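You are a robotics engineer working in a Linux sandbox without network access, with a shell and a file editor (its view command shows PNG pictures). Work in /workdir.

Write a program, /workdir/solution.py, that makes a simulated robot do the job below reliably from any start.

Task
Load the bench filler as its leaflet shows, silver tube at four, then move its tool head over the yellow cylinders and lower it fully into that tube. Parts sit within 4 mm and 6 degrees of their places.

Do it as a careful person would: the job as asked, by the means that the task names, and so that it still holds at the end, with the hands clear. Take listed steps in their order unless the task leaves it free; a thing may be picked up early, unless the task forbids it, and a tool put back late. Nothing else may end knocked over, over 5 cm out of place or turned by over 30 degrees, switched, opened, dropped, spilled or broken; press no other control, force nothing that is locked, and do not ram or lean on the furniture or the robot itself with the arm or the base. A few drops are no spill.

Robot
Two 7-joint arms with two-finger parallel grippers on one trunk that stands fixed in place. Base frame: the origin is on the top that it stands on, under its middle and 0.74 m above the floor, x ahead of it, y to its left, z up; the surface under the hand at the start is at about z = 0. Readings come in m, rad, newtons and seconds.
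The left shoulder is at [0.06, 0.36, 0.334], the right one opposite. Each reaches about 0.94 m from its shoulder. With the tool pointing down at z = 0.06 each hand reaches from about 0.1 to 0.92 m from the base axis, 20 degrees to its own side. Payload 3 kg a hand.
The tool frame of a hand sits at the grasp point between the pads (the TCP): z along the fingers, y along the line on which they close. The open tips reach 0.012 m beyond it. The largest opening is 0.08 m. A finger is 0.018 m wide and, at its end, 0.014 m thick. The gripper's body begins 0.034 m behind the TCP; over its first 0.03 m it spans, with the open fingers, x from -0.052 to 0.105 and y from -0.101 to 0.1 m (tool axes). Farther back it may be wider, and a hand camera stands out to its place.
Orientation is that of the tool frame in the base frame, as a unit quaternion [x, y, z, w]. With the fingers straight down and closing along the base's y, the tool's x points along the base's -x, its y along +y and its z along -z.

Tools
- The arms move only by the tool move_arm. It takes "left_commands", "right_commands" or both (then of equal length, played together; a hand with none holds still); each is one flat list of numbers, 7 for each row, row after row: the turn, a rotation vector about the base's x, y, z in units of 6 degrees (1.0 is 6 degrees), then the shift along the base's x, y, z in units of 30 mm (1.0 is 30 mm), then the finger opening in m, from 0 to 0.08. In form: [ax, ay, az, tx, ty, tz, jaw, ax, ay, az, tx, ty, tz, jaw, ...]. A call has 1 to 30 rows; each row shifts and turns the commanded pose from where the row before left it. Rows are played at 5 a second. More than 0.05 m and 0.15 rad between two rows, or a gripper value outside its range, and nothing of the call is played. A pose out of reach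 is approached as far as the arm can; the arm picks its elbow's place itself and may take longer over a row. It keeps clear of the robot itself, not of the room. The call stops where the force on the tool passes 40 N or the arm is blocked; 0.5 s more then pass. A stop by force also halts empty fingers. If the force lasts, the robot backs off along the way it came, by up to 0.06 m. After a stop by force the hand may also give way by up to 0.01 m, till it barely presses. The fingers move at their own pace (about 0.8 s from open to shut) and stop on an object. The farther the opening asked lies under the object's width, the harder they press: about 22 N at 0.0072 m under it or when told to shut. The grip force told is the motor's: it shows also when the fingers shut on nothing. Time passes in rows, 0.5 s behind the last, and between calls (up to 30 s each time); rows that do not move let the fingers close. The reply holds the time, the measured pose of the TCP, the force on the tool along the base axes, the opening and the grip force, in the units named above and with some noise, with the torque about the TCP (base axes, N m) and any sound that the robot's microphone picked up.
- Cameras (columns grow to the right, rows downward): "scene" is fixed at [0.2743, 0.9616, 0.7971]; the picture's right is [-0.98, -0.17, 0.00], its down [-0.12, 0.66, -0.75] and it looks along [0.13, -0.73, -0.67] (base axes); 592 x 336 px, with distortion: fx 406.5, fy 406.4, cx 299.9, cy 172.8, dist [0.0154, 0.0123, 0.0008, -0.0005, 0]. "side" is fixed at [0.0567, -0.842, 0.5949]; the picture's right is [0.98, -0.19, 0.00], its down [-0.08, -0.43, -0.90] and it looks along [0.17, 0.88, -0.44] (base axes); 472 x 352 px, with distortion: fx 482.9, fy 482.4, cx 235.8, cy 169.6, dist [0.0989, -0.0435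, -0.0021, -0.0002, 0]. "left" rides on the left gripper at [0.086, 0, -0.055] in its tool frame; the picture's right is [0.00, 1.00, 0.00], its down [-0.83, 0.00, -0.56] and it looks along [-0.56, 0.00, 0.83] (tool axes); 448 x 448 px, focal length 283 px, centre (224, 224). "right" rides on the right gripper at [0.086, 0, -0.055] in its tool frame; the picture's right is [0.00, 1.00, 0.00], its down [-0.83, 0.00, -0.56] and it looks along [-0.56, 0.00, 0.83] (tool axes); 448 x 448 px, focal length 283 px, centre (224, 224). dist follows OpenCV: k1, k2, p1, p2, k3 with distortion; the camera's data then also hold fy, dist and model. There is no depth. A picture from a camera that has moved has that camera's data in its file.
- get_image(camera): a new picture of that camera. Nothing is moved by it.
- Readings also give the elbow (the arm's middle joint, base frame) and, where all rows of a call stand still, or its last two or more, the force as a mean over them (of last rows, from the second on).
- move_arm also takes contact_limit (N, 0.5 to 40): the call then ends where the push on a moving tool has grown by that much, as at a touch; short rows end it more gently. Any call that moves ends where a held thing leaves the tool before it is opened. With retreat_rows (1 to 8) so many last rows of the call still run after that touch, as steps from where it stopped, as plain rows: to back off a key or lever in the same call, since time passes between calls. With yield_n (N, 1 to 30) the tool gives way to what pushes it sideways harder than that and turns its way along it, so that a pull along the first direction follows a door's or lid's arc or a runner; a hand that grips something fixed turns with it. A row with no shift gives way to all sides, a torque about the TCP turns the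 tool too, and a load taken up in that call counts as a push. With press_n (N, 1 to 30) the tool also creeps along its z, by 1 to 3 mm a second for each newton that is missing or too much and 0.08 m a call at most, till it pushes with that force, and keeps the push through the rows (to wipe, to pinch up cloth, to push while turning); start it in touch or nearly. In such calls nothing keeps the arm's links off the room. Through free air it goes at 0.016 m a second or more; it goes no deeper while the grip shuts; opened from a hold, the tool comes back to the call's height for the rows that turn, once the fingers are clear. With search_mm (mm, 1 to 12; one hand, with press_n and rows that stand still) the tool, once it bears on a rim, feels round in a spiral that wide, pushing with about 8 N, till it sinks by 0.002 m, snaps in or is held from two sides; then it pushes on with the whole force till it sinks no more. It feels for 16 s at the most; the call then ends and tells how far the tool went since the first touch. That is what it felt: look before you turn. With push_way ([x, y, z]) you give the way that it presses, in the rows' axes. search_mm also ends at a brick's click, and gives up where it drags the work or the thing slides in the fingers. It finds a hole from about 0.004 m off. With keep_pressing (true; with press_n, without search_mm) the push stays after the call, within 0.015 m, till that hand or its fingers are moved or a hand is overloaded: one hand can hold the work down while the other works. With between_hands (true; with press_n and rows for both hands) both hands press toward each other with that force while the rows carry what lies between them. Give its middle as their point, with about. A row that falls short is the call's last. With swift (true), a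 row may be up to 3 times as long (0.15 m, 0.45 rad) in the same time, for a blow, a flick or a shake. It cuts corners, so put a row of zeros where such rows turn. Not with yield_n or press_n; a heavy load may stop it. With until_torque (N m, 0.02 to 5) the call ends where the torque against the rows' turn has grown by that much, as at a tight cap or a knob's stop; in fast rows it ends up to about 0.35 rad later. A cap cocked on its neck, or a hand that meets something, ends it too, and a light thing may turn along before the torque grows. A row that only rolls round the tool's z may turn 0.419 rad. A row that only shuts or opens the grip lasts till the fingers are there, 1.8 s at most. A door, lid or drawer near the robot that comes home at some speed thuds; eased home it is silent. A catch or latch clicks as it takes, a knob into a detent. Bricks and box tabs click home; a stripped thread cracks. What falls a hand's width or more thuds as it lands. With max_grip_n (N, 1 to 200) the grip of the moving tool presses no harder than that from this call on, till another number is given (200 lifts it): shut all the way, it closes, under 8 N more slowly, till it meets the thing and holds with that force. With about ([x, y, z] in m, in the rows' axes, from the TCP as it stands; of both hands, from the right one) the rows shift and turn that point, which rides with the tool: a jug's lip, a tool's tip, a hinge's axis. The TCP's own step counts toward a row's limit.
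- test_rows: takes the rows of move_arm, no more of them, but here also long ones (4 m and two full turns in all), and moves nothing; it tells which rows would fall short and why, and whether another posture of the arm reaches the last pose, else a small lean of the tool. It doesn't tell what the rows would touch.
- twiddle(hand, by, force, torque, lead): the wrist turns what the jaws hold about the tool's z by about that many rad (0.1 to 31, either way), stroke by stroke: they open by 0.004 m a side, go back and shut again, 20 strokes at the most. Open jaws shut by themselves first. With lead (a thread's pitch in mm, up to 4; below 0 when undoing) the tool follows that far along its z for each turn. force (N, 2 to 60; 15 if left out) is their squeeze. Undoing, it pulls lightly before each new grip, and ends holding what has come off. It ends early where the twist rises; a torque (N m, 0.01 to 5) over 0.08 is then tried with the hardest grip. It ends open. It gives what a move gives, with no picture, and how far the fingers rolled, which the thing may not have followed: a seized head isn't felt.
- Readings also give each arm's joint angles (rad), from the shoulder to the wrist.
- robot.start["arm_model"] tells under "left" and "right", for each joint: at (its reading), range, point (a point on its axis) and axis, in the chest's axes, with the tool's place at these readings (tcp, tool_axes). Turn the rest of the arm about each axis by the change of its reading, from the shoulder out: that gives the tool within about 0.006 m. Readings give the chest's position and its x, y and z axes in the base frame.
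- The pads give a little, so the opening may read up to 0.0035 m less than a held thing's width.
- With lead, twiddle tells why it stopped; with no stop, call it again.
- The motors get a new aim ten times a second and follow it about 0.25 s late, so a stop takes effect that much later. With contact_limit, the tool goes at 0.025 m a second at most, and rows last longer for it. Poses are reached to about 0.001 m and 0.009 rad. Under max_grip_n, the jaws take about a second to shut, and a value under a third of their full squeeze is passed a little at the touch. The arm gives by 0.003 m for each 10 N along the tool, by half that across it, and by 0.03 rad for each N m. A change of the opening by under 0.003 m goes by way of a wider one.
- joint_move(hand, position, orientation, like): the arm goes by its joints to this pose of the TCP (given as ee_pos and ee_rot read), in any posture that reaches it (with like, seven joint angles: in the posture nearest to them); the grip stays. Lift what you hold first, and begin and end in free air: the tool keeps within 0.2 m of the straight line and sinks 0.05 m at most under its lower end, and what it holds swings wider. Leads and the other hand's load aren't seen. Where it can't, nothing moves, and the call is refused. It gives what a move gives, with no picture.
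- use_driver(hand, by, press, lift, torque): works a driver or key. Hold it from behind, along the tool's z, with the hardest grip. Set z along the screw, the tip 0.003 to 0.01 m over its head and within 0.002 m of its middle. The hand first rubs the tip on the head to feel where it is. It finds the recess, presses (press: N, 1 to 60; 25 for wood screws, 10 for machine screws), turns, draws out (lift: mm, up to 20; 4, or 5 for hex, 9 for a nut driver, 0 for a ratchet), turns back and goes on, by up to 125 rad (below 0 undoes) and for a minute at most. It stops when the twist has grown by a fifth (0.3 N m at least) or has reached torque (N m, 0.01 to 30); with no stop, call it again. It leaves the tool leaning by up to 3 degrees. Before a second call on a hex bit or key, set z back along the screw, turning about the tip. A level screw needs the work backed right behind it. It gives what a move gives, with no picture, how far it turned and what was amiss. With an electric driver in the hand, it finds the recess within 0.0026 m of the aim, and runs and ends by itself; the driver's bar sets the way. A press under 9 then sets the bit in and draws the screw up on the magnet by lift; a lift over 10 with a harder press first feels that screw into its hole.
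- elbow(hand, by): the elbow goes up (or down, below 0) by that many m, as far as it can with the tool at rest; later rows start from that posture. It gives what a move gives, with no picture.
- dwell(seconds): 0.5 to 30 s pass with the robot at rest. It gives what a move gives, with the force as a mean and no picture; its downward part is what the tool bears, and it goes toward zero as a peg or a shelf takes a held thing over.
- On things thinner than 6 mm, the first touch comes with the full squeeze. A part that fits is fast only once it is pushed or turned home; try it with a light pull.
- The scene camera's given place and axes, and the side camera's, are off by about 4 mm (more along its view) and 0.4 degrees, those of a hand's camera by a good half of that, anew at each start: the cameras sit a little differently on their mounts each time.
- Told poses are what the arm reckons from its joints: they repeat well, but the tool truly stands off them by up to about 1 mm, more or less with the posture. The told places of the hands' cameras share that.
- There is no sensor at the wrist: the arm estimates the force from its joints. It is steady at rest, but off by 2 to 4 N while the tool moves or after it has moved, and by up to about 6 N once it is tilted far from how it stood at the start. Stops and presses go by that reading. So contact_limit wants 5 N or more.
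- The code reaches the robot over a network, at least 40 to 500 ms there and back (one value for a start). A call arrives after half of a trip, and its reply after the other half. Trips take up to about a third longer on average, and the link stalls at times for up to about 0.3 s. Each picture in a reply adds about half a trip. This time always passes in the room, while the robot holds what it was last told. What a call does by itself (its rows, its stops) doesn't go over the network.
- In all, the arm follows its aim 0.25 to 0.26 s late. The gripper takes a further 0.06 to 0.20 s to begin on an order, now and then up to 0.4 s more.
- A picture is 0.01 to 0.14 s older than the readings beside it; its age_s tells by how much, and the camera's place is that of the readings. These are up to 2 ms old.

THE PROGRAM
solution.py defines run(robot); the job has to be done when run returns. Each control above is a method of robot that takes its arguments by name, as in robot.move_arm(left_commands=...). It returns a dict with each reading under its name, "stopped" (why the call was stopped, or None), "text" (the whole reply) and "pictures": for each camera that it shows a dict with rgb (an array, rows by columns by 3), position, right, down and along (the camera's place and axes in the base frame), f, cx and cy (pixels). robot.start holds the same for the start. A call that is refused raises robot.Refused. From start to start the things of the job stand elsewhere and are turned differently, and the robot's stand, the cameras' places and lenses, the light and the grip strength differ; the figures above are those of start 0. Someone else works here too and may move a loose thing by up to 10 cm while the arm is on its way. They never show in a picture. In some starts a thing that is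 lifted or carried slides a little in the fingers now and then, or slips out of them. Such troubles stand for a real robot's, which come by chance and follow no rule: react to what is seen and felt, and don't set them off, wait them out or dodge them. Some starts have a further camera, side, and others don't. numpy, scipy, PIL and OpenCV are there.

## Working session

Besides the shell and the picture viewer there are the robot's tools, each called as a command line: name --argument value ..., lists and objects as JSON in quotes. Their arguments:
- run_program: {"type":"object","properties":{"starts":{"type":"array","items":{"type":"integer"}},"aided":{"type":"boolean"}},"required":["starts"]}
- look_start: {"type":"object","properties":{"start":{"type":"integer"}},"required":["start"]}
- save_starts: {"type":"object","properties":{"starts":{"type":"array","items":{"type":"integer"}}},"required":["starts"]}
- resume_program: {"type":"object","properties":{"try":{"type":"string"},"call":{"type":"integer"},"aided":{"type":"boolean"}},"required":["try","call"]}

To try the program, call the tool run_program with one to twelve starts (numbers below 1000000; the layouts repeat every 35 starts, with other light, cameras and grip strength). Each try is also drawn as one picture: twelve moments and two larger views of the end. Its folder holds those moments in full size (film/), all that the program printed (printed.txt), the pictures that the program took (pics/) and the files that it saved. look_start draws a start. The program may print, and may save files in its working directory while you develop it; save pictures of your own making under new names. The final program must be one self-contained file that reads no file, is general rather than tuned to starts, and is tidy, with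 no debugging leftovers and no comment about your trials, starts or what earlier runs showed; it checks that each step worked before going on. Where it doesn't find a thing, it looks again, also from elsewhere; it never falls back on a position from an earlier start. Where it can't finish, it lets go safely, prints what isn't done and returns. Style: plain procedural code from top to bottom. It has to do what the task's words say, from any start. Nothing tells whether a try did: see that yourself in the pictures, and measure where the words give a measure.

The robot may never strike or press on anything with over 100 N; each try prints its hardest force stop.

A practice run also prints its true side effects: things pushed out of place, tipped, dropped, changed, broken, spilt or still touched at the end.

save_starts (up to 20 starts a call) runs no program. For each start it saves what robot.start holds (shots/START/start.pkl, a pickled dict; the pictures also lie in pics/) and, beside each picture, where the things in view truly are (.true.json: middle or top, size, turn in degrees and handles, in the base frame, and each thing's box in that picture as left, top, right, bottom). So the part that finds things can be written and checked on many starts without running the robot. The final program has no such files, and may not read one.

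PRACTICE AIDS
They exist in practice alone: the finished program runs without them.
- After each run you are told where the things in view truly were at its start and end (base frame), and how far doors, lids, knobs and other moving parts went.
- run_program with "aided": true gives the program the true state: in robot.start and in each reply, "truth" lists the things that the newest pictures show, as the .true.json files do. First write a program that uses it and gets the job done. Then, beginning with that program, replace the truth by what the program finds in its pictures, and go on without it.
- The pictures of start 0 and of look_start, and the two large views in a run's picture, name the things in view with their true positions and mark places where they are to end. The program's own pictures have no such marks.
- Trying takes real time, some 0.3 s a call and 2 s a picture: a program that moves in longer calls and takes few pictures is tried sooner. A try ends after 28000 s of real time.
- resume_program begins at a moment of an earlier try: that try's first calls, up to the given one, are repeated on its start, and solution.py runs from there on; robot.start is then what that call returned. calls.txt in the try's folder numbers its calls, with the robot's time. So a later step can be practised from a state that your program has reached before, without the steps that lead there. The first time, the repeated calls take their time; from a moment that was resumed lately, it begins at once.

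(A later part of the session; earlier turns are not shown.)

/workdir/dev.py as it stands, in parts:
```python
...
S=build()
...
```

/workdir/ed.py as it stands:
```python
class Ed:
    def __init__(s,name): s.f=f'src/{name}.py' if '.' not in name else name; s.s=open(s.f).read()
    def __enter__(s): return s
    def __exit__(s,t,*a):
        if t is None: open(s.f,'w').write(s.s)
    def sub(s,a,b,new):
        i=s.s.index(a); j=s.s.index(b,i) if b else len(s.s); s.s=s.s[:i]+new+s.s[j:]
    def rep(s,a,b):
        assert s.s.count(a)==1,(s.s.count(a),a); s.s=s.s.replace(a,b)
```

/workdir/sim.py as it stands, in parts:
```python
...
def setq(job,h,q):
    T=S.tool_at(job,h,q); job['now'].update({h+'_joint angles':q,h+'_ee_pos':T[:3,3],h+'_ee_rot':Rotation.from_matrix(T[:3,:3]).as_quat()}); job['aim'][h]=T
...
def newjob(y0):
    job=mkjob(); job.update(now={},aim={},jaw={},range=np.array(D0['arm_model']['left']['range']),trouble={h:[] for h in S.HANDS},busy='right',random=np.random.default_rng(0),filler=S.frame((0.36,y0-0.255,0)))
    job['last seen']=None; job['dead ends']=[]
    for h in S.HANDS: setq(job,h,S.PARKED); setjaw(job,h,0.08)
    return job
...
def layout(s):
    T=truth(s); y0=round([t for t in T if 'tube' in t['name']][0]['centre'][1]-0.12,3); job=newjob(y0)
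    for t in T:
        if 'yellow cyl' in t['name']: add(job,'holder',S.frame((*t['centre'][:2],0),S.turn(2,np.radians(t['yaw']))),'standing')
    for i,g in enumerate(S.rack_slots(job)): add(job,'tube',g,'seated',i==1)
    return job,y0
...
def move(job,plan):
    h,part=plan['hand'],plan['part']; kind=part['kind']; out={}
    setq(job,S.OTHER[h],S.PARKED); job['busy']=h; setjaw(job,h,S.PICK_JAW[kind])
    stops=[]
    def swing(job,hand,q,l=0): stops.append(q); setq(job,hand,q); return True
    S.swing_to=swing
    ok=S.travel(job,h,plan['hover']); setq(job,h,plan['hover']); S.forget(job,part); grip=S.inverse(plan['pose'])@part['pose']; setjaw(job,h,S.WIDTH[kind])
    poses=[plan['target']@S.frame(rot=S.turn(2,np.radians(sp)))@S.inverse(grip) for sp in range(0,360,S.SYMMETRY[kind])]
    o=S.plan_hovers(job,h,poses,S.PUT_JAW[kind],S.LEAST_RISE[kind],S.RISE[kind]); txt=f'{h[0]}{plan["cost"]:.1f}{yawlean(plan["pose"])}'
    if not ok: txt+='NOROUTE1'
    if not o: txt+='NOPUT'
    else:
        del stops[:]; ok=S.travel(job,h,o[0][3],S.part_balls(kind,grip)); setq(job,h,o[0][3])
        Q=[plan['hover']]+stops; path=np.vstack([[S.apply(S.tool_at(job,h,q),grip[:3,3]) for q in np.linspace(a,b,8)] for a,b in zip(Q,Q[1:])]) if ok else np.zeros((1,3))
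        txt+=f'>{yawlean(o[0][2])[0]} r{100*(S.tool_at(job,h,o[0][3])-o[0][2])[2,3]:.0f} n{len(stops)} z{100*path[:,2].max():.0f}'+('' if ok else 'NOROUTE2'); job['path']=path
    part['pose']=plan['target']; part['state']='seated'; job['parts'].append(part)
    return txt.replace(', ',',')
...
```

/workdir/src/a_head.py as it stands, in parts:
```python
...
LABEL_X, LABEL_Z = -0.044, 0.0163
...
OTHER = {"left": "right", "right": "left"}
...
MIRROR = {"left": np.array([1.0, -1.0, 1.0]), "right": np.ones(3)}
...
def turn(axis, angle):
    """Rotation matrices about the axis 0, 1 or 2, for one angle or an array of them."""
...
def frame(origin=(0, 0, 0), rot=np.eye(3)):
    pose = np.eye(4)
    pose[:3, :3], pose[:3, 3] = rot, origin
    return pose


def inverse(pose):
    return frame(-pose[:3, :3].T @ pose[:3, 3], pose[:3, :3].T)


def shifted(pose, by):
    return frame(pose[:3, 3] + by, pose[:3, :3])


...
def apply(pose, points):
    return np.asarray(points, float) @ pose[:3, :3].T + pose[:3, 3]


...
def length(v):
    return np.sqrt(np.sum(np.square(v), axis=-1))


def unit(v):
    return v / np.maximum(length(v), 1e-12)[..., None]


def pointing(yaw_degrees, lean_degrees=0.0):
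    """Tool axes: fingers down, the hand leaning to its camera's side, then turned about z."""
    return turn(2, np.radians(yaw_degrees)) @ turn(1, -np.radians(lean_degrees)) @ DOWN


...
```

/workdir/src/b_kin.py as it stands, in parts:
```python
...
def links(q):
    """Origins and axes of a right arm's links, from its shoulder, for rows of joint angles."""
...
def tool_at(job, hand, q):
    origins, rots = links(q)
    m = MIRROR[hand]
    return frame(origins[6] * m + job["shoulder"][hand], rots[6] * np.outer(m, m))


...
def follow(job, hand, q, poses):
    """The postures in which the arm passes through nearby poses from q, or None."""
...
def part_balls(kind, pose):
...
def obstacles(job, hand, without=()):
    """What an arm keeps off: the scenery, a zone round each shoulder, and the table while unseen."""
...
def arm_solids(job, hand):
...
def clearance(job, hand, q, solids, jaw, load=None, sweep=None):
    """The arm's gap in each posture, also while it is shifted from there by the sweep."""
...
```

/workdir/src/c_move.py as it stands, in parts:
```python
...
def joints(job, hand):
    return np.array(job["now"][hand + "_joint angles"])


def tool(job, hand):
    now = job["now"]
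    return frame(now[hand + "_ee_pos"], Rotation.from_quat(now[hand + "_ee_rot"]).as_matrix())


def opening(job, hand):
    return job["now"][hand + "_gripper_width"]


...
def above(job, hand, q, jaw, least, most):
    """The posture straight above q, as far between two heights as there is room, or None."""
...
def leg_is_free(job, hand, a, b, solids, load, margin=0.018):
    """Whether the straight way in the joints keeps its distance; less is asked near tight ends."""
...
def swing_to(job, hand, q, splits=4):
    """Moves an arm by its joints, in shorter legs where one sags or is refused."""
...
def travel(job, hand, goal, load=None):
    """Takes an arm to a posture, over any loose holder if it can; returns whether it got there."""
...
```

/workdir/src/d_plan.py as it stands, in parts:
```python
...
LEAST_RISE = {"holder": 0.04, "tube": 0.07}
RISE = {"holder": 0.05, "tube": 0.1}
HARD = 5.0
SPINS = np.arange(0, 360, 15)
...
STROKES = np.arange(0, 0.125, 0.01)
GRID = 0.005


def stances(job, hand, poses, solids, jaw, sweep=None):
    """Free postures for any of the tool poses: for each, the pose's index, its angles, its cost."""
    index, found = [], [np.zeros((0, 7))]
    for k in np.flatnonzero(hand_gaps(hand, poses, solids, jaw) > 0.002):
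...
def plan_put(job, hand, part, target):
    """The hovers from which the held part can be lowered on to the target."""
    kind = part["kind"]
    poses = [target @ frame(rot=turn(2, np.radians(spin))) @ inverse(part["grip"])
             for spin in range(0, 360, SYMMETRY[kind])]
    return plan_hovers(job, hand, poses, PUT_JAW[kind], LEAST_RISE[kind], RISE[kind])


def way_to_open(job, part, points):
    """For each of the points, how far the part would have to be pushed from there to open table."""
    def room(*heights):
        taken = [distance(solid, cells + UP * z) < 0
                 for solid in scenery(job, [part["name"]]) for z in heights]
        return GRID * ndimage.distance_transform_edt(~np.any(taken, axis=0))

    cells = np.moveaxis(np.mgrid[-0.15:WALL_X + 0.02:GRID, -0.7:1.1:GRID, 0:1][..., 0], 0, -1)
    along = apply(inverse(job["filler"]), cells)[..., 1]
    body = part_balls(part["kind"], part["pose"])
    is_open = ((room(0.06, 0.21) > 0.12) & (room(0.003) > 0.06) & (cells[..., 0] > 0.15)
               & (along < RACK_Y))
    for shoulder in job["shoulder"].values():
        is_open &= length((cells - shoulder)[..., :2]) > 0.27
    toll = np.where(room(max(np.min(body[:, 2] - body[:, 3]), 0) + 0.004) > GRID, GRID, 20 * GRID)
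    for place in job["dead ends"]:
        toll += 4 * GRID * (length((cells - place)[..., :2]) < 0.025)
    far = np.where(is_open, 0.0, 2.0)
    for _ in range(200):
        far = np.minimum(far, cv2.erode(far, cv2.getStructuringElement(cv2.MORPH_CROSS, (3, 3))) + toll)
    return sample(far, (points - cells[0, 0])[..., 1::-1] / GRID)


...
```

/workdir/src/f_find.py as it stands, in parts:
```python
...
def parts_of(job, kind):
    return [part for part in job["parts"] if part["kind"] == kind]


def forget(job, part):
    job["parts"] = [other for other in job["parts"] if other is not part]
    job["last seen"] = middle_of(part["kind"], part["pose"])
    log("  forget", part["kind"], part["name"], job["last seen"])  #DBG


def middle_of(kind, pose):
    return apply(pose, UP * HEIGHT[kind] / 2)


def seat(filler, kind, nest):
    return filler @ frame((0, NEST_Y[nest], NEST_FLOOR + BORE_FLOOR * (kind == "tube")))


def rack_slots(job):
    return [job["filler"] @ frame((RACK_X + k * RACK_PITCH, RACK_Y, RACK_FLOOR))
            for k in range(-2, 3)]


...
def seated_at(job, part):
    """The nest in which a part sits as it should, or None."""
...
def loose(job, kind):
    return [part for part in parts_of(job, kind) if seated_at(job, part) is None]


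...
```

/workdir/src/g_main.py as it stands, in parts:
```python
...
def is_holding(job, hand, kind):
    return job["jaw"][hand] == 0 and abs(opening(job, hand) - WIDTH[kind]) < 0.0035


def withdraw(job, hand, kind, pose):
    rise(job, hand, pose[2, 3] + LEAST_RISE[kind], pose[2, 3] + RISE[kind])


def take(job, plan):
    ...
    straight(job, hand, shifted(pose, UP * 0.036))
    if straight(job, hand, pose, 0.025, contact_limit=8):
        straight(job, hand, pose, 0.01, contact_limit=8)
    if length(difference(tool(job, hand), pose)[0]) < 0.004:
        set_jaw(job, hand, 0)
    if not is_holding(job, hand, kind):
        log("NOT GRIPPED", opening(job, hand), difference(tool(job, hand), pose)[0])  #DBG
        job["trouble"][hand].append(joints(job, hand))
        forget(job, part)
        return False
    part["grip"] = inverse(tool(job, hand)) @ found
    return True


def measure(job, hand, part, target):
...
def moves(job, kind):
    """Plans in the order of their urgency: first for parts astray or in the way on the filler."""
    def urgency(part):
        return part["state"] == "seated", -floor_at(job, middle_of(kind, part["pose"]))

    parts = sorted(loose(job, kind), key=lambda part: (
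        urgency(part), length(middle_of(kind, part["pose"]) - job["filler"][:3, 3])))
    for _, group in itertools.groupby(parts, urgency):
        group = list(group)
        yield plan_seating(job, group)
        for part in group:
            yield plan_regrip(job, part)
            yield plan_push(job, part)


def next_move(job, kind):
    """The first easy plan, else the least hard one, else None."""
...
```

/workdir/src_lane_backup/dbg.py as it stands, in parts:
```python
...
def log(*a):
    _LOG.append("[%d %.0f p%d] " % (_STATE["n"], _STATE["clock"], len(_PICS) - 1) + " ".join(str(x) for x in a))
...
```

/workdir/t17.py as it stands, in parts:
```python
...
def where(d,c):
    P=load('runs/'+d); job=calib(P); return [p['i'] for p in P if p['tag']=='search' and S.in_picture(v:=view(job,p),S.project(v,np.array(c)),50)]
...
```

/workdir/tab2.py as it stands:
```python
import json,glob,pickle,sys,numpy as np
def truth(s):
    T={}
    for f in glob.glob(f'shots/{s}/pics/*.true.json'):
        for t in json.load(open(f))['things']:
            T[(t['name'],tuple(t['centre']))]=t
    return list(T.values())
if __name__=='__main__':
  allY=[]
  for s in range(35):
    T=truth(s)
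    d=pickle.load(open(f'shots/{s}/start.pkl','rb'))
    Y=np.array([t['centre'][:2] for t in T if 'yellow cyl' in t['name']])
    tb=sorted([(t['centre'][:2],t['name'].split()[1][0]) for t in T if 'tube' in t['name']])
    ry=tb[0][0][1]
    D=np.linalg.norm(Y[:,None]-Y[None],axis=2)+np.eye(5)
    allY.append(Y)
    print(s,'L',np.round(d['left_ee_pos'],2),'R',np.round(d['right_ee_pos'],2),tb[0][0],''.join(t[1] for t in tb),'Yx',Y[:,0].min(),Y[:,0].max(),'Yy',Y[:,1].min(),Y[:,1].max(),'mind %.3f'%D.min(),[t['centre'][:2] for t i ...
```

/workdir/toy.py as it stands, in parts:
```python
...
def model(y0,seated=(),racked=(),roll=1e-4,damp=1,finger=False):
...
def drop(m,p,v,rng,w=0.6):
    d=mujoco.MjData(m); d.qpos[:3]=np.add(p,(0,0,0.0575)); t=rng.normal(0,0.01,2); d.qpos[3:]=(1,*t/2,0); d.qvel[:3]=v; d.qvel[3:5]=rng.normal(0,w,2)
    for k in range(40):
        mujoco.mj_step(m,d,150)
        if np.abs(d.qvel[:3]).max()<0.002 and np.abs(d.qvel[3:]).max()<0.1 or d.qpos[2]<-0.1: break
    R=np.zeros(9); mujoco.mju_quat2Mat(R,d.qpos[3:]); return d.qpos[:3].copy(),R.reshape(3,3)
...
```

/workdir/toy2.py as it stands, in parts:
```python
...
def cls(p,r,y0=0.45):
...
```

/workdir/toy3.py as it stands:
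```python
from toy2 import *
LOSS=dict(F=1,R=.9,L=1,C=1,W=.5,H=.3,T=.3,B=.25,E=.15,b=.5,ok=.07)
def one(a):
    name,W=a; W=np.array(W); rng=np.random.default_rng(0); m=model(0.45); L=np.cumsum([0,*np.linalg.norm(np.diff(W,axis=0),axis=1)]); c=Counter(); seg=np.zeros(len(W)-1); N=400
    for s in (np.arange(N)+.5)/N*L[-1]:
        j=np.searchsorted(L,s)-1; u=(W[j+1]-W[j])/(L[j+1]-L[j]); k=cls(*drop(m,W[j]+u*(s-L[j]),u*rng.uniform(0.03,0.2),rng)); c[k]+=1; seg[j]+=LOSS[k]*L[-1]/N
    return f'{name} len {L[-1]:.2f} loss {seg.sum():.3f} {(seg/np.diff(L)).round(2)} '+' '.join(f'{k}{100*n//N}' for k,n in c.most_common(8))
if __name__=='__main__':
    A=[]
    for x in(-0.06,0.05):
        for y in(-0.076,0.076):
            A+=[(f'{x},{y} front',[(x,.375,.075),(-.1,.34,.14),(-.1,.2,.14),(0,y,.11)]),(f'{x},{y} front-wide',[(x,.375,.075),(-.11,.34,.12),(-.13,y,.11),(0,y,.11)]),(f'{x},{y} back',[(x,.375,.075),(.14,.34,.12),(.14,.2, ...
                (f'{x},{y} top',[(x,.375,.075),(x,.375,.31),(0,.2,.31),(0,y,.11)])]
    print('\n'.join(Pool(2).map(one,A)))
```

View /workdir/v/a.png

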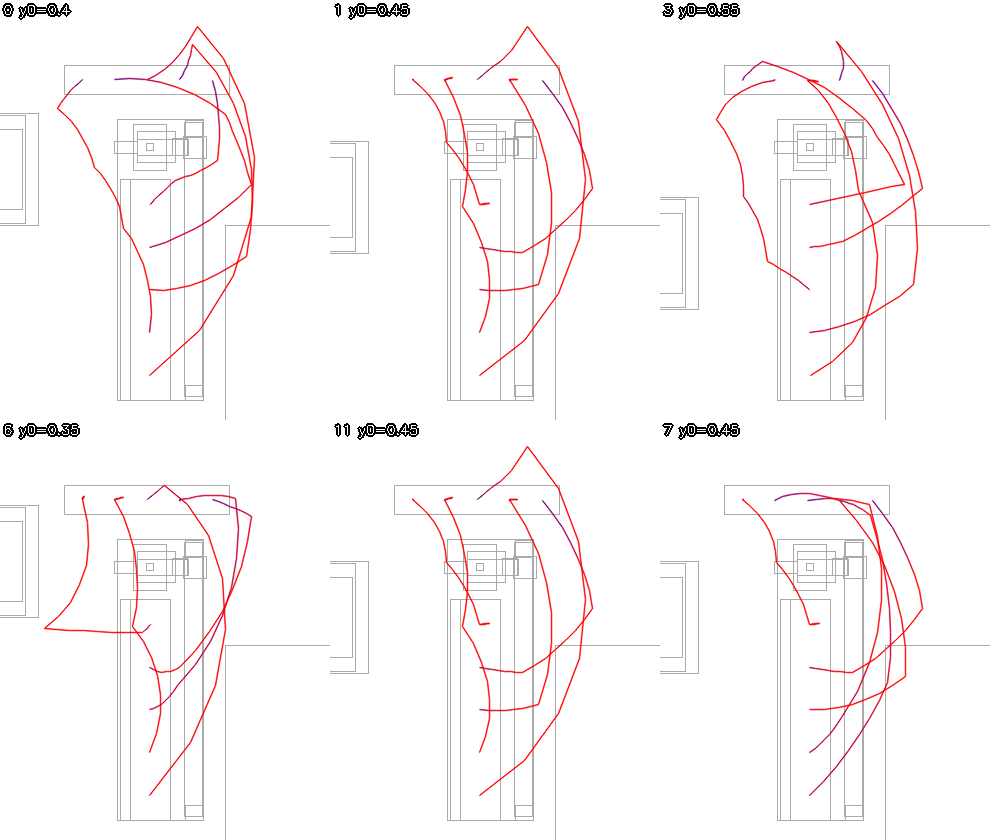

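```bash
cd /workdir; cat > t29.py <<'E'
from sim import *
from multiprocessing import Pool
def one(y0):
    job=newjob(y0); F=job['filler']; sol=S.obstacles(job,'left'); out=[]
    for x in(-0.06,-0.09,-0.12,0.1,0.13):
        row=f'y0 {y0} x {x:5.2f}'
        for lean in range(-30,31,10):
            s='   --    '
            for z in(.05,.08,.11,.14,.17,.2,.23,.26,.3):
                g=S.frame(S.UP*.102,S.pointing(0,lean)); poses=np.array([F@S.frame((x,.255,z),S.turn(2,np.radians(sp)))@g for sp in S.SPINS])
                i,q,c=S.stances(job,'left',poses,sol,.025)
                if len(i):
                    ok=(S.clearance(job,'left',q,sol,.025,S.part_balls('tube',S.inverse(g)))>0.011)&(c<3)
                    if ok.any(): k=np.argmin(np.where(ok,c,99)); s=f'{100*z:3.0f}/{S.SPINS[i[k]]:3d}/{c[k]:.0f}'; break
            row+=' '+s
        out.append(row)
    return '\n'.join(out)
print('\n'.join(Pool(2).map(one,(.35,.45,.55))))
E
OMP_NUM_THREADS=1 python t29.py
```

```text
y0 0.35 x -0.06  26/  0/0  26/  0/0  26/  0/0  26/180/0  26/180/0  26/180/0  26/195/0
y0 0.35 x -0.09  20/315/0  20/330/0  17/330/1  20/180/2  17/135/2  20/150/0  20/225/0
y0 0.35 x -0.12  17/ 30/0  17/ 45/3  26/ 30/0  23/150/2  20/165/1  17/135/1  20/135/0
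y0 0.35 x  0.10  17/  0/0  17/  0/0  17/345/0  20/  0/0  20/180/0  20/180/0  20/180/0
y0 0.35 x  0.13   5/300/0   5/ 45/0   8/ 45/0   8/210/0   5/135/1   5/180/0   5/180/0
y0 0.45 x -0.06  26/ 15/0  26/ 15/0  26/ 15/0  26/225/0  26/195/0  26/195/0  26/195/0
y0 0.45 x -0.09  17/120/2  17/120/2  17/ 30/1  17/180/3  17/225/1  17/300/3  17/300/2
y0 0.45 x -0.12  17/ 30/0  14/  0/1  17/345/2  23/180/1  17/225/2  17/225/1  20/240/0
y0 0.45 x  0.10  17/  0/0  17/  0/0  17/ 15/0  20/  0/0  20/195/0  20/180/0  20/180/0
y0 0.45 x  0.13   5/ 60/0   5/ 45/0   5/315/1   8/210/0   5/135/1   5/195/0   5/195/0
y0 0.55 x -0.06  26/ 30/0  26/ 45/0  26/ 45/0  26/345/0  26/225/0  26/210/0  26/210/0
y0 0.55 x -0.09  14/135/1  14/150/1  14/150/1  17/195/0  11/345/3  14/330/1   8/ 15/2
y0 0.55 x -0.12   5/120/1   5/120/2   5/225/3  11/330/3   5/ 45/3   5/300/2   5/300/1
y0 0.55 x  0.10  17/  0/0  17/  0/0  17/ 15/0  20/  0/0  20/195/0  20/195/0  20/195/0
y0 0.55 x  0.13   5/ 60/0   5/315/0   5/315/0   5/150/1   5/135/0   5/195/0   5/210/0
```

```bash
cd /workdir; python - <<'E'
from ed import Ed
with Ed('d_plan') as e:
    e.rep('RISE = {"holder": 0.05, "tube": 0.1}','RISE = {"holder": 0.05, "tube": 0.085}')
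    e.rep('''GRID = 0.005
''','''GRID = 0.005

# Where the foot of a carried tube can pass the head: x in the filler's frame, and height.
GATES = ((-0.115, 0.13), (-0.095, 0.175), (-0.115, 0.175), (-0.09, 0.21), (-0.06, 0.27),
         (0.135, 0.13), (0.16, 0.13), (0.11, 0.18))
''')
    e.rep('''def way_to_open''','''def plan_bypass(job, hand, part, target):
    """A short free chain of postures that takes a held part past the head to a hover, or none."""
    def price(chain):
        path = links(np.linspace(chain[:-1], chain[1:], 4))[0][6]
        return length(np.diff(path, axis=0)).sum() + 0.04 * length(np.diff(chain, axis=0)).sum()

    start, jaw, along = joints(job, hand), opening(job, hand), job["filler"][:3, 1]
    head = job["filler"] @ frame((0, job["carriage"], 0))
    if not target[:3, 3] @ along < head[:3, 3] @ along < tool(job, hand)[:3, 3] @ along - 0.04:
        return []
    solids = obstacles(job, hand) + arm_solids(job, OTHER[hand])
    load, hovers = part_balls(part["kind"], part["grip"]), plan_put(job, hand, part, target)
    poses = [head @ frame((x, 0, z), turn(2, np.radians(spin))) @ inverse(part["grip"])
             for x, z in GATES for spin in SPINS]
    index, q, cost = stances(job, hand, poses, solids, jaw)
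    if not hovers or not len(q):
        return []
    lifts = [[start]] + [[start, top] for height in (0.03, 0.06, 0.1, 0.14)
                         for top in [above(job, hand, start, jaw, height, height)] if top is not None]
    chains = []
    for k in np.flatnonzero(clearance(job, hand, q, solids, jaw, load) > 0.014):
        ends = [follow(job, hand, q[k], [shifted(poses[index[k]], along * s)]) for s in (0.06, -0.07)]
        if all(end is not None and clearance(job, hand, end, solids, jaw, load) > 0.014 for end in ends):
            ease, _, _, hover = min(hovers, key=lambda h: h[0] + length(h[3] - ends[1][0]))
            chains += [(price(chain) + 0.02 * (cost[k] + ease + len(chain)), chain)
                       for lift in lifts for chain in [np.vstack([*lift, *ends, hover])]]
    for _, chain in sorted(chains, key=lambda option: option[0]):
        if all(leg_is_free(job, hand, a, b, solids, load, 0.014) for a, b in zip(chain, chain[1:])):
            log("bypass", len(chain), "price %.2f" % _)  #DBG
            return chain[1:]
    log("NO BYPASS")  #DBG
    return []


def way_to_open''')
with Ed('g_main') as e:
    e.rep('''    forget(job, part)
    withdraw(job, hand, kind, plan["pose"])
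''','''    forget(job, part)
    withdraw(job, hand, kind, plan["pose"])
    for q in plan_bypass(job, hand, part, plan["target"]):
        if not is_holding(job, hand, kind) or not swing_to(job, hand, q):
            break
''')
    e.rep('''    parts = sorted(loose(job, kind), key=lambda part: (
        urgency(part), length(middle_of(kind, part["pose"]) - job["filler"][:3, 3])))
''','''    near = (job["filler"] if kind == "holder" else rack_slots(job)[0])[:3, 3]
    parts = sorted(loose(job, kind), key=lambda part: (urgency(part), length(part["pose"][:3, 3] - near)))
''')
with Ed('sim.py') as e:
    e.sub("        del stops[:]; ok=S.travel","    part['pose']=plan['target']",'''        part['grip']=grip; t=time.time(); stops[:]=list(S.plan_bypass(job,h,part,plan['target'])); txt+=f' {time.time()-t:.0f}s'; ok=True
        if not stops: ok=S.travel(job,h,o[0][3],S.part_balls(kind,grip)); txt+=' GEN'
        setq(job,h,stops[-1] if ok else o[0][3])
        Q=[plan['hover']]+stops; path=np.vstack([[S.apply(S.tool_at(job,h,q),grip[:3,3]) for q in np.linspace(a,b,8)] for a,b in zip(Q,Q[1:])]) if ok else np.zeros((1,3))
        txt+=f' n{len(stops)} z{100*path[:,2].max():.0f} L{100*S.length(np.diff(path,axis=0)).sum():.0f}'+('' if ok else 'NOROUTE2'); job['path']=path
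''')
E
export OMP_NUM_THREADS=1; timeout 500 python t_route.py 0 1 3 6 9 7 | cut -c1-330
```

```text
0 y0=0.4 | l2.4(45,-20) 2s n3 z18 L77 | l1.3(45,-30) 4s n3 z18 L75 | l1.2(-45,0) 3s n4 z21 L67 | l1.4(135,-30) 3s n4 z25 L72 | l1.7(-150,20) 2s n3 z18 L44 19s
1 y0=0.45 | l1.9(45,-20) 4s n4 z20 L85 | l1.4(135,-30) 2s n4 z18 L68 | l1.4(120,-30) 2s n4 z18 L56 | l1.2(120,-20) 2s n4 z19 L48 | l1.8(-150,20) 3s n3 z21 L50 19s
3 y0=0.55 | l1.1(-30,0) 5s n3 z20 L68 | l1.2(45,-20) 2s n3 z18 L56 | l1.0(135,-20) 3s n4 z18 L50 | l0.9(45,-30) 5s n4 z23 L58 | l2.0(0,-30) 2s n3 z13 L38 23s
6 y0=0.35 | l2.0(45,-10) 1s n3 z18 L71 | l1.2(60,-30) 1s n3 z18 L64 | l2.1(45,-30) 3s n3 z20 L71 | l1.4(120,-30) 1s n4 z18 L46 | l1.5(-150,20) 2s n3 z19 L44 16s
9 y0=0.45 | l1.9(45,-20) 4s n4 z20 L85 | l0.7(30,-20) 2s n3 z18 L54 | l1.3(135,-30) 2s n4 z18 L61 | l1.4(120,-30) 4s n4 z21 L55 | l1.9(30,-30) 1s n3 z18 L39 20s
7 y0=0.45 | l1.9(45,-20) 4s n4 z20 L85 | l1.7(-45,10) 4s n4 z18 L69 | l1.0(90,-20) 2s n4 z18 L59 | l1.2(120,-20) 3s n4 z19 L48 | l1.8(-150,20) 3s n3 z21 L50 22s
```

View /workdir/v/a.png

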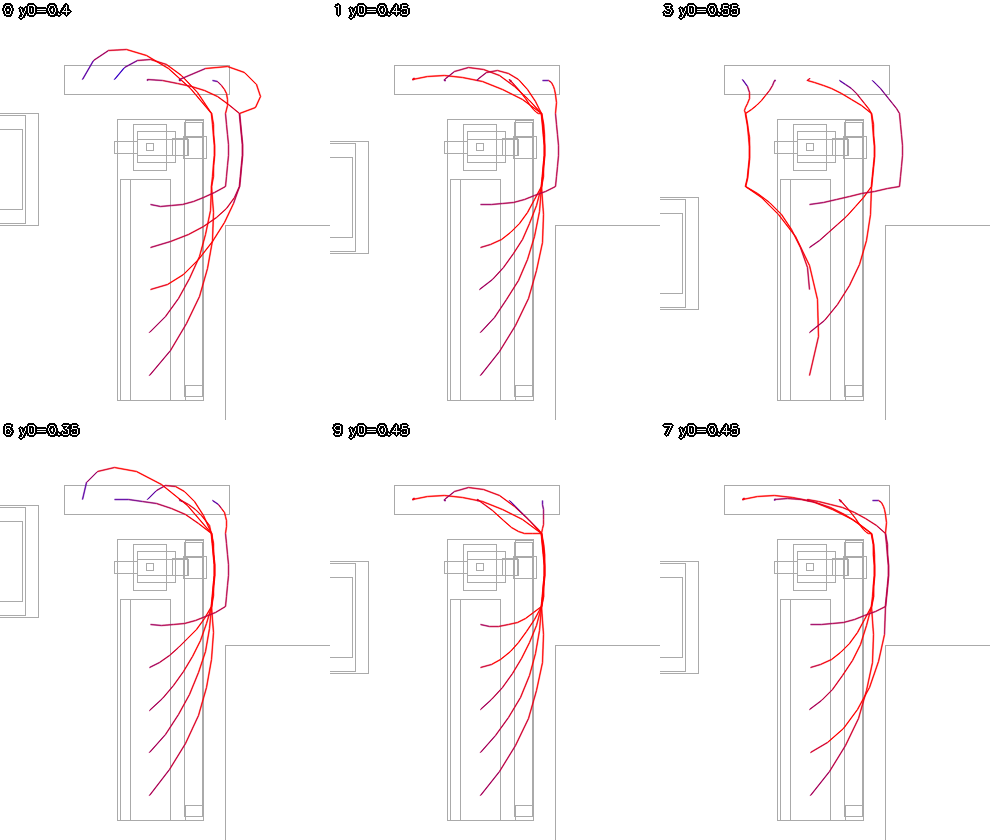

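```bash
cd /workdir; python - <<'E'
from ed import Ed
with Ed('d_plan') as e:
    e.sub("    lifts = [[start]]","    log(\"NO BYPASS\")",'''    lifts = [[start]] + [[start, top] for height in (0.04, 0.09, 0.14, 0.19)
                         for top in [above(job, hand, start, jaw, height, height)] if top is not None]
    chains = []
    for k in np.flatnonzero(clearance(job, hand, q, solids, jaw, load) > 0.014):
        ease, _, _, hover = min(hovers, key=lambda option: option[0] + length(option[3] - q[k]))
        before, after = [follow(job, hand, q[k], [shifted(poses[index[k]], along * s)])
                         for s in (0.06, -0.07)]
        for lift, gate in itertools.product(lifts, ([q[k]], [q[k], after], [before, after])):
            if all(stop is not None for stop in gate):
                chain = np.vstack([*lift, *gate, hover])
                chains.append((price(chain) + 0.02 * (cost[k] + ease + len(chain)), chain))
    for _, chain in sorted(chains, key=lambda option: option[0]):
        if all(is_clear(tuple(a), tuple(b)) for a, b in zip(chain, chain[1:])):
            log("bypass", len(chain), "price %.2f" % _)  #DBG
            return chain[1:]
''')
    e.rep('''        path = links(np.linspace(chain[:-1], chain[1:], 4))[0][6]
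        return length(np.diff(path, axis=0)).sum() + 0.04 * length(np.diff(chain, axis=0)).sum()
''','''        path = links(np.linspace(chain[:-1], chain[1:], 4))[0][6] * MIRROR[hand] + job["shoulder"][hand]
        behind = apply(inverse(head), path[1:] + path[:-1] - head[:3, 3])[..., 0] > 0.06
        return (np.sum(length(np.diff(path, axis=0)) * (1 + behind / 2))
                + 0.03 * length(np.diff(chain, axis=0)).sum())

    @functools.cache
    def is_clear(a, b):
        return leg_is_free(job, hand, np.array(a), np.array(b), solids, load, 0.014)
''')
    e.sub("GATES = (","\n\ndef stances",'''GATES = ((-0.115, 0.13), (-0.095, 0.175), (-0.115, 0.175), (-0.095, 0.205), (-0.07, 0.24),
         (-0.06, 0.28), (0.135, 0.13), (0.11, 0.18), (0.11, 0.21))
''')
with Ed('a_head') as e: e.rep("import heapq","import functools\nimport heapq")
E
python --version; export OMP_NUM_THREADS=1; timeout 500 python t_route.py 0 1 3 6 9 7 | cut -c1-330
```

```text
Python 3.13.15
0 y0=0.4 | l2.4(45,-20) 3s n4 z24 L71 | l1.3(45,-30) 2s n4 z21 L59 | l1.2(-45,0) 1s n3 z24 L55 | l1.4(135,-30) 4s n4 z28 L60 | l1.7(-150,20) 2s n3 z18 L35 19s
1 y0=0.45 | l1.9(45,-20) 3s n4 z21 L69 | l1.4(135,-30) 2s n3 z21 L59 | l1.4(120,-30) 2s n3 z21 L54 | l1.2(120,-20) 3s n3 z21 L52 | l1.8(-150,20) 3s n3 z20 L39 20s
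3 y0=0.55 | l1.1(-30,0) 3s n3 z21 L64 | l1.2(45,-20) 5s n4 z18 L64 | l1.0(135,-20) 5s n3 z25 L54 | l0.9(45,-30) 5s n3 z24 L50 | l2.0(0,-30) 3s n2 z21 L36 27s
6 y0=0.35 | l2.0(45,-10) 2s n3 z24 L71 | l1.2(60,-30) 2s n3 z24 L62 | l2.1(45,-30) 2s n3 z21 L51 | l1.4(120,-30) 4s n3 z21 L47 | l1.5(-150,20) 2s n3 z18 L35 19s
9 y0=0.45 | l1.9(45,-20) 3s n4 z21 L69 | l0.7(30,-20) 2s n3 z18 L52 | l1.3(135,-30) 2s n3 z21 L52 | l1.4(120,-30) 3s n3 z25 L50 | l1.9(30,-30) 2s n2 z18 L33 18s
7 y0=0.45 | l1.9(45,-20) 3s n4 z21 L69 | l1.7(-45,10) 2s n3 z24 L62 | l1.0(90,-20) 3s n3 z21 L51 | l1.2(120,-20) 3s n3 z21 L52 | l1.8(-150,20) 3s n3 z20 L39 20s
```

View /workdir/v/a.png

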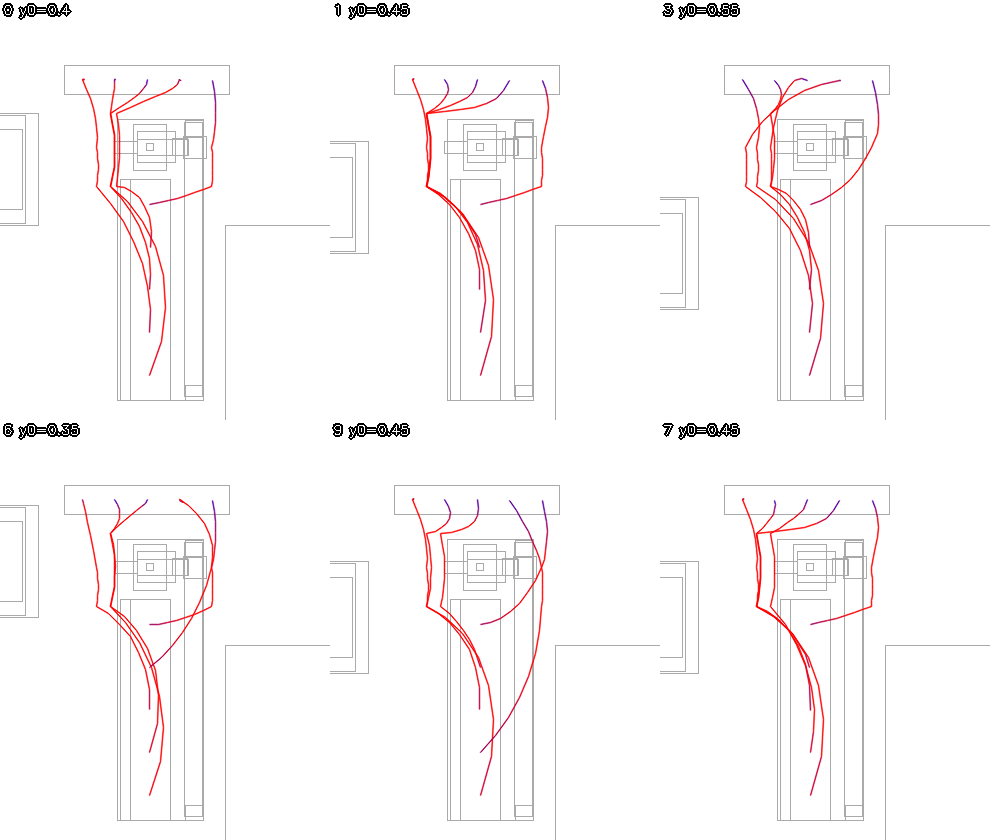

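```bash
cd /workdir; cat > toy4.py <<'E'
from sim import *
from toy3 import LOSS,cls,drop,model,Counter,Pool
import os
def paths(s):
    job,y0=layout(s); out=[]
    for n,p in zip(S.NEST_Y,S.parts_of(job,'holder')): p['pose']=S.seat(job['filler'],'holder',n); p['state']='seated'
    for i,p in enumerate(S.parts_of(job,'tube')): p['silver']=i==s%5; p['slot']=i
    while S.loose(job,'tube'):
        plan=S.next_move(job,'tube'); T=[t for t in S.parts_of(job,'tube') if t is not plan['part']]
        st=[S.seated_at(job,t) for t in T],[t['slot'] for t in T if not S.seated_at(job,t)]; move(job,plan); out.append((y0,*st,S.apply(S.inverse(job['filler']),job['path'])))
    return out
def score(a):
    y0,se,ra,W=a; W=W[np.r_[True,S.length(np.diff(W,axis=0))>1e-6]]; rng=np.random.default_rng(0); m=model(y0,se,ra); L=np.cumsum([0,*S.length(np.diff(W,axis=0))]); c=Counter()
    for s in np.arange(.0025,L[-1],.005):
        j=np.searchsorted(L,s)-1; u=S.unit(W[j+1]-W[j]); c[cls(*drop(m,W[j]+u*(s-L[j]),u*rng.uniform(0.03,0.2),rng),y0)]+=1
    return c
def wide(a):
    W=a[3]; k=np.argmax(W[:,1]<0.19)
    return a if W[k,0]>0 or W[-1,1]>0.1 else (*a[:3],np.vstack([W[:k+1],[-.11,W[-1,1]+.02,.125],W[-1]]))
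def rep(name,P):
    with Pool(2) as p: c=sum(p.map(score,P),Counter())
    n=sum(c.values()); print(name,'len %.2f'%(n*.005/len(P)),'loss %.3f'%(sum(LOSS[k]*v for k,v in c.items())*.005/len(P)),' '.join(f'{k}{100*v//n}' for k,v in c.most_common()))
if __name__=='__main__':
    with Pool(2) as p: P=sum(p.map(paths,[0,1,3,7,9,8]),[])
    pickle.dump(P,open('v/paths.pkl','wb')); rep('bypass',P); rep('wide',[wide(a) for a in P])
    if len(sys.argv)>1:
        S.plan_bypass=lambda *a:[]
        with Pool(2) as p: P=sum(p.map(paths,[0,1,3,7,9,8]),[])
        rep('generic',P)
E
OMP_NUM_THREADS=1 timeout 570 python toy4.py 1
```

```text
bypass len 0.54 loss 0.177 ok30 B22 T11 R9 E8 H7 F5 C3 W1 L0 b0
wide len 0.58 loss 0.151 ok36 B21 E13 T8 H6 F5 R3 C1 b1 W1 L0
generic len 0.68 loss 0.253 ok39 R15 T14 B8 F8 H3 E3 W3 C2 L0 b0
```

```bash
cd /workdir; python - <<'E'
from ed import Ed
with Ed('d_plan') as e:
    e.sub("def plan_bypass","def way_to_open",'''def plan_bypass(job, hand, part, target):
    """A short free chain of postures that takes a held part past the head to a hover, or none.

    The way over the filler counts more than that over the bare table in front of it.
    """
    def price(chain):
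        path = links(np.linspace(chain[:-1], chain[1:], 4))[0][6] * MIRROR[hand] + job["shoulder"][hand]
        over = apply(inverse(head), (path[1:] + path[:-1]) / 2)[..., 0] > LABEL_X
        return (np.sum(length(np.diff(path, axis=0)) * (1 + 0.8 * over))
                + 0.03 * length(np.diff(chain, axis=0)).sum())

    @functools.cache
    def is_clear(a, b):
        return leg_is_free(job, hand, np.array(a), np.array(b), solids, load, 0.014)

    def beside(q, *shift):
        return follow(job, hand, q, [shifted(tool_at(job, hand, q), head[:3, :3] @ shift)])

    start, jaw = joints(job, hand), opening(job, hand)
    head = job["filler"] @ frame((0, job["carriage"], 0))
    if not (inverse(head) @ target)[1, 3] < 0 < (inverse(head) @ tool(job, hand))[1, 3] - 0.04:
        return []
    solids = obstacles(job, hand) + arm_solids(job, OTHER[hand])
    load, hovers = part_balls(part["kind"], part["grip"]), plan_put(job, hand, part, target)
    poses = [head @ frame((x, 0, z), turn(2, np.radians(spin))) @ inverse(part["grip"])
             for x, z in GATES for spin in SPINS]
    _, gates, cost = stances(job, hand, poses, solids, jaw)
    if not hovers or not len(gates):
        return []
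    lifts = [[start]] + [[start, beside(start, 0, 0, up)] for up in (0.04, 0.09, 0.14, 0.19)]
    chains = []
    for k in np.flatnonzero(clearance(job, hand, gates, solids, jaw, load) > 0.014):
        ease, _, _, hover = min(hovers, key=lambda option: option[0] + length(option[3] - gates[k]))
        before, after = beside(gates[k], 0, 0.06, 0), beside(gates[k], 0, -0.07, 0)
        for pieces in itertools.product(lifts, ([gates[k]], [gates[k], after], [before, after]),
                                        ([hover], [beside(hover, -0.1, 0.04, 0.025), hover])):
            if all(stop is not None for stop in sum(pieces, [])):
                chain = np.vstack(sum(pieces, []))
                chains.append((price(chain) + 0.02 * (cost[k] + ease + len(chain)), chain))
    for _, chain in sorted(chains, key=lambda option: option[0]):
        if all(is_clear(tuple(a), tuple(b)) for a, b in zip(chain, chain[1:])):
            log("bypass", len(chain), "price %.2f" % _)  #DBG
            return chain[1:]
    log("NO BYPASS")  #DBG
    return []


''')
with Ed('toy4.py') as e: e.rep("; rep('wide',[wide(a) for a in P])","")
E
export OMP_NUM_THREADS=1; timeout 500 python t_route.py 0 1 3 6 9 7 | cut -c1-330; timeout 300 python toy4.py; cat t_held.py
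```

```text
0 y0=0.4 | l2.4(45,-20) 4s n5 z21 L73 | l1.3(45,-30) 3s n5 z18 L63 | l1.2(-45,0) 1s n3 z24 L55 | l1.4(135,-30) 3s n5 z21 L56 | l1.7(-150,20) 4s n3 z18 L35 22s
1 y0=0.45 | l1.9(45,-20) 4s n5 z21 L73 | l1.4(135,-30) 3s n4 z21 L63 | l1.4(120,-30) 3s n4 z21 L57 | l1.2(120,-20) 4s n4 z24 L54 | l1.8(-150,20) 4s n3 z20 L39 24s
3 y0=0.55 | l1.1(-30,0) 4s n3 z21 L63 | l1.2(45,-20) 6s n5 z18 L68 | l1.0(135,-20) 5s n5 z18 L52 | l0.9(45,-30) 5s n4 z21 L49 | l2.0(0,-30) 4s n3 z13 L34 29s
6 y0=0.35 | l2.0(45,-10) 3s n4 z24 L76 | l1.2(60,-30) 3s n4 z24 L66 | l2.1(45,-30) 3s n4 z21 L55 | l1.4(120,-30) 5s n3 z21 L47 | l1.5(-150,20) 3s n3 z18 L35 23s
9 y0=0.45 | l1.9(45,-20) 4s n5 z21 L73 | l0.7(30,-20) 4s n2 z18 L52 | l1.3(135,-30) 3s n4 z21 L55 | l1.4(120,-30) 3s n4 z21 L51 | l1.9(30,-30) 3s n2 z18 L33 22s
7 y0=0.45 | l1.9(45,-20) 4s n5 z21 L73 | l1.7(-45,10) 3s n4 z21 L64 | l1.0(90,-20) 4s n4 z21 L54 | l1.2(120,-20) 4s n4 z24 L54 | l1.8(-150,20) 4s n3 z20 L39 24s
bypass len 0.55 loss 0.152 ok35 B23 E10 T8 H7 F5 R4 C2 W1 b1 L0
from dev import *
from multiprocessing import Pool
def one(s):
    P=load(s); job=calib(P); E=[]; ims=[]
    for p in P:
        if p['tag'] in('shut holder','over holder'):
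            kind=p['tag'].split()[1]; v=view(job,p); t=closest(job,p,kind); T=S.tool(job,p['cam']); job['filler']=job['fillers'][p['cam']]; sol=tsolids(job,p,t)
            if p['tag'].startswith('shut'): grip=S.inverse(T)@tpose(t); continue
            if S.opening(job,p['cam'])<.02: continue
            t0=time.time(); G,sh=S.fit_held(v,kind,T@grip,T,sol); dt=time.time()-t0
            F,fs,ex=S.fit(v,'tray',job['filler'],[.001,.001,3e-4,1e-5,1e-5,2e-3],[b for b in tsolids(job,p) if not np.allclose(b[1][2],0.011) or b[1][1]<.1],(5,3,3))
            y0=round((job['filler'][1,3]+.255)/.05)*.05; TF=np.array([.36,y0-.255,0]); c=S.apply(G,(0,0,t['size'][2]/2))
            e=1000*(c-t['centre']); e1=1000*(S.apply(S.inverse(job['filler']),c)-(t['centre']-TF)); e2=1000*(S.apply(S.inverse(F),c)-(t['centre']-TF)); te=np.degrees(S.tilt(G))-t['tilt']
            if np.abs(e2).max()>1.7 or abs(te)>1.6 or sh<0.7: print(s,p['i'],e2.round(1),'tilt',t['tilt'],round(te,1),'sh %.2f'%sh,'tray %.2f'%fs); ims.append(draw(p,v,[(kind,G,sol,(0,0,255))],1,(260,380)))
            E.append([*e,*e1[:2],*e2[:2],te,sh,fs,ex,dt])
    return E,ims
R_=Pool(2).map(one,sorted(RUNS)); e=sum([r[0] for r in R_],[])
print(len(e),'\n',np.mean(e,0).round(2),'\n',np.std(e,0).round(2),np.min(e,0)[8:].round(2))
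mont('v/a.png',sum([r[1] for r in R_],[])[:18],6,1)
```

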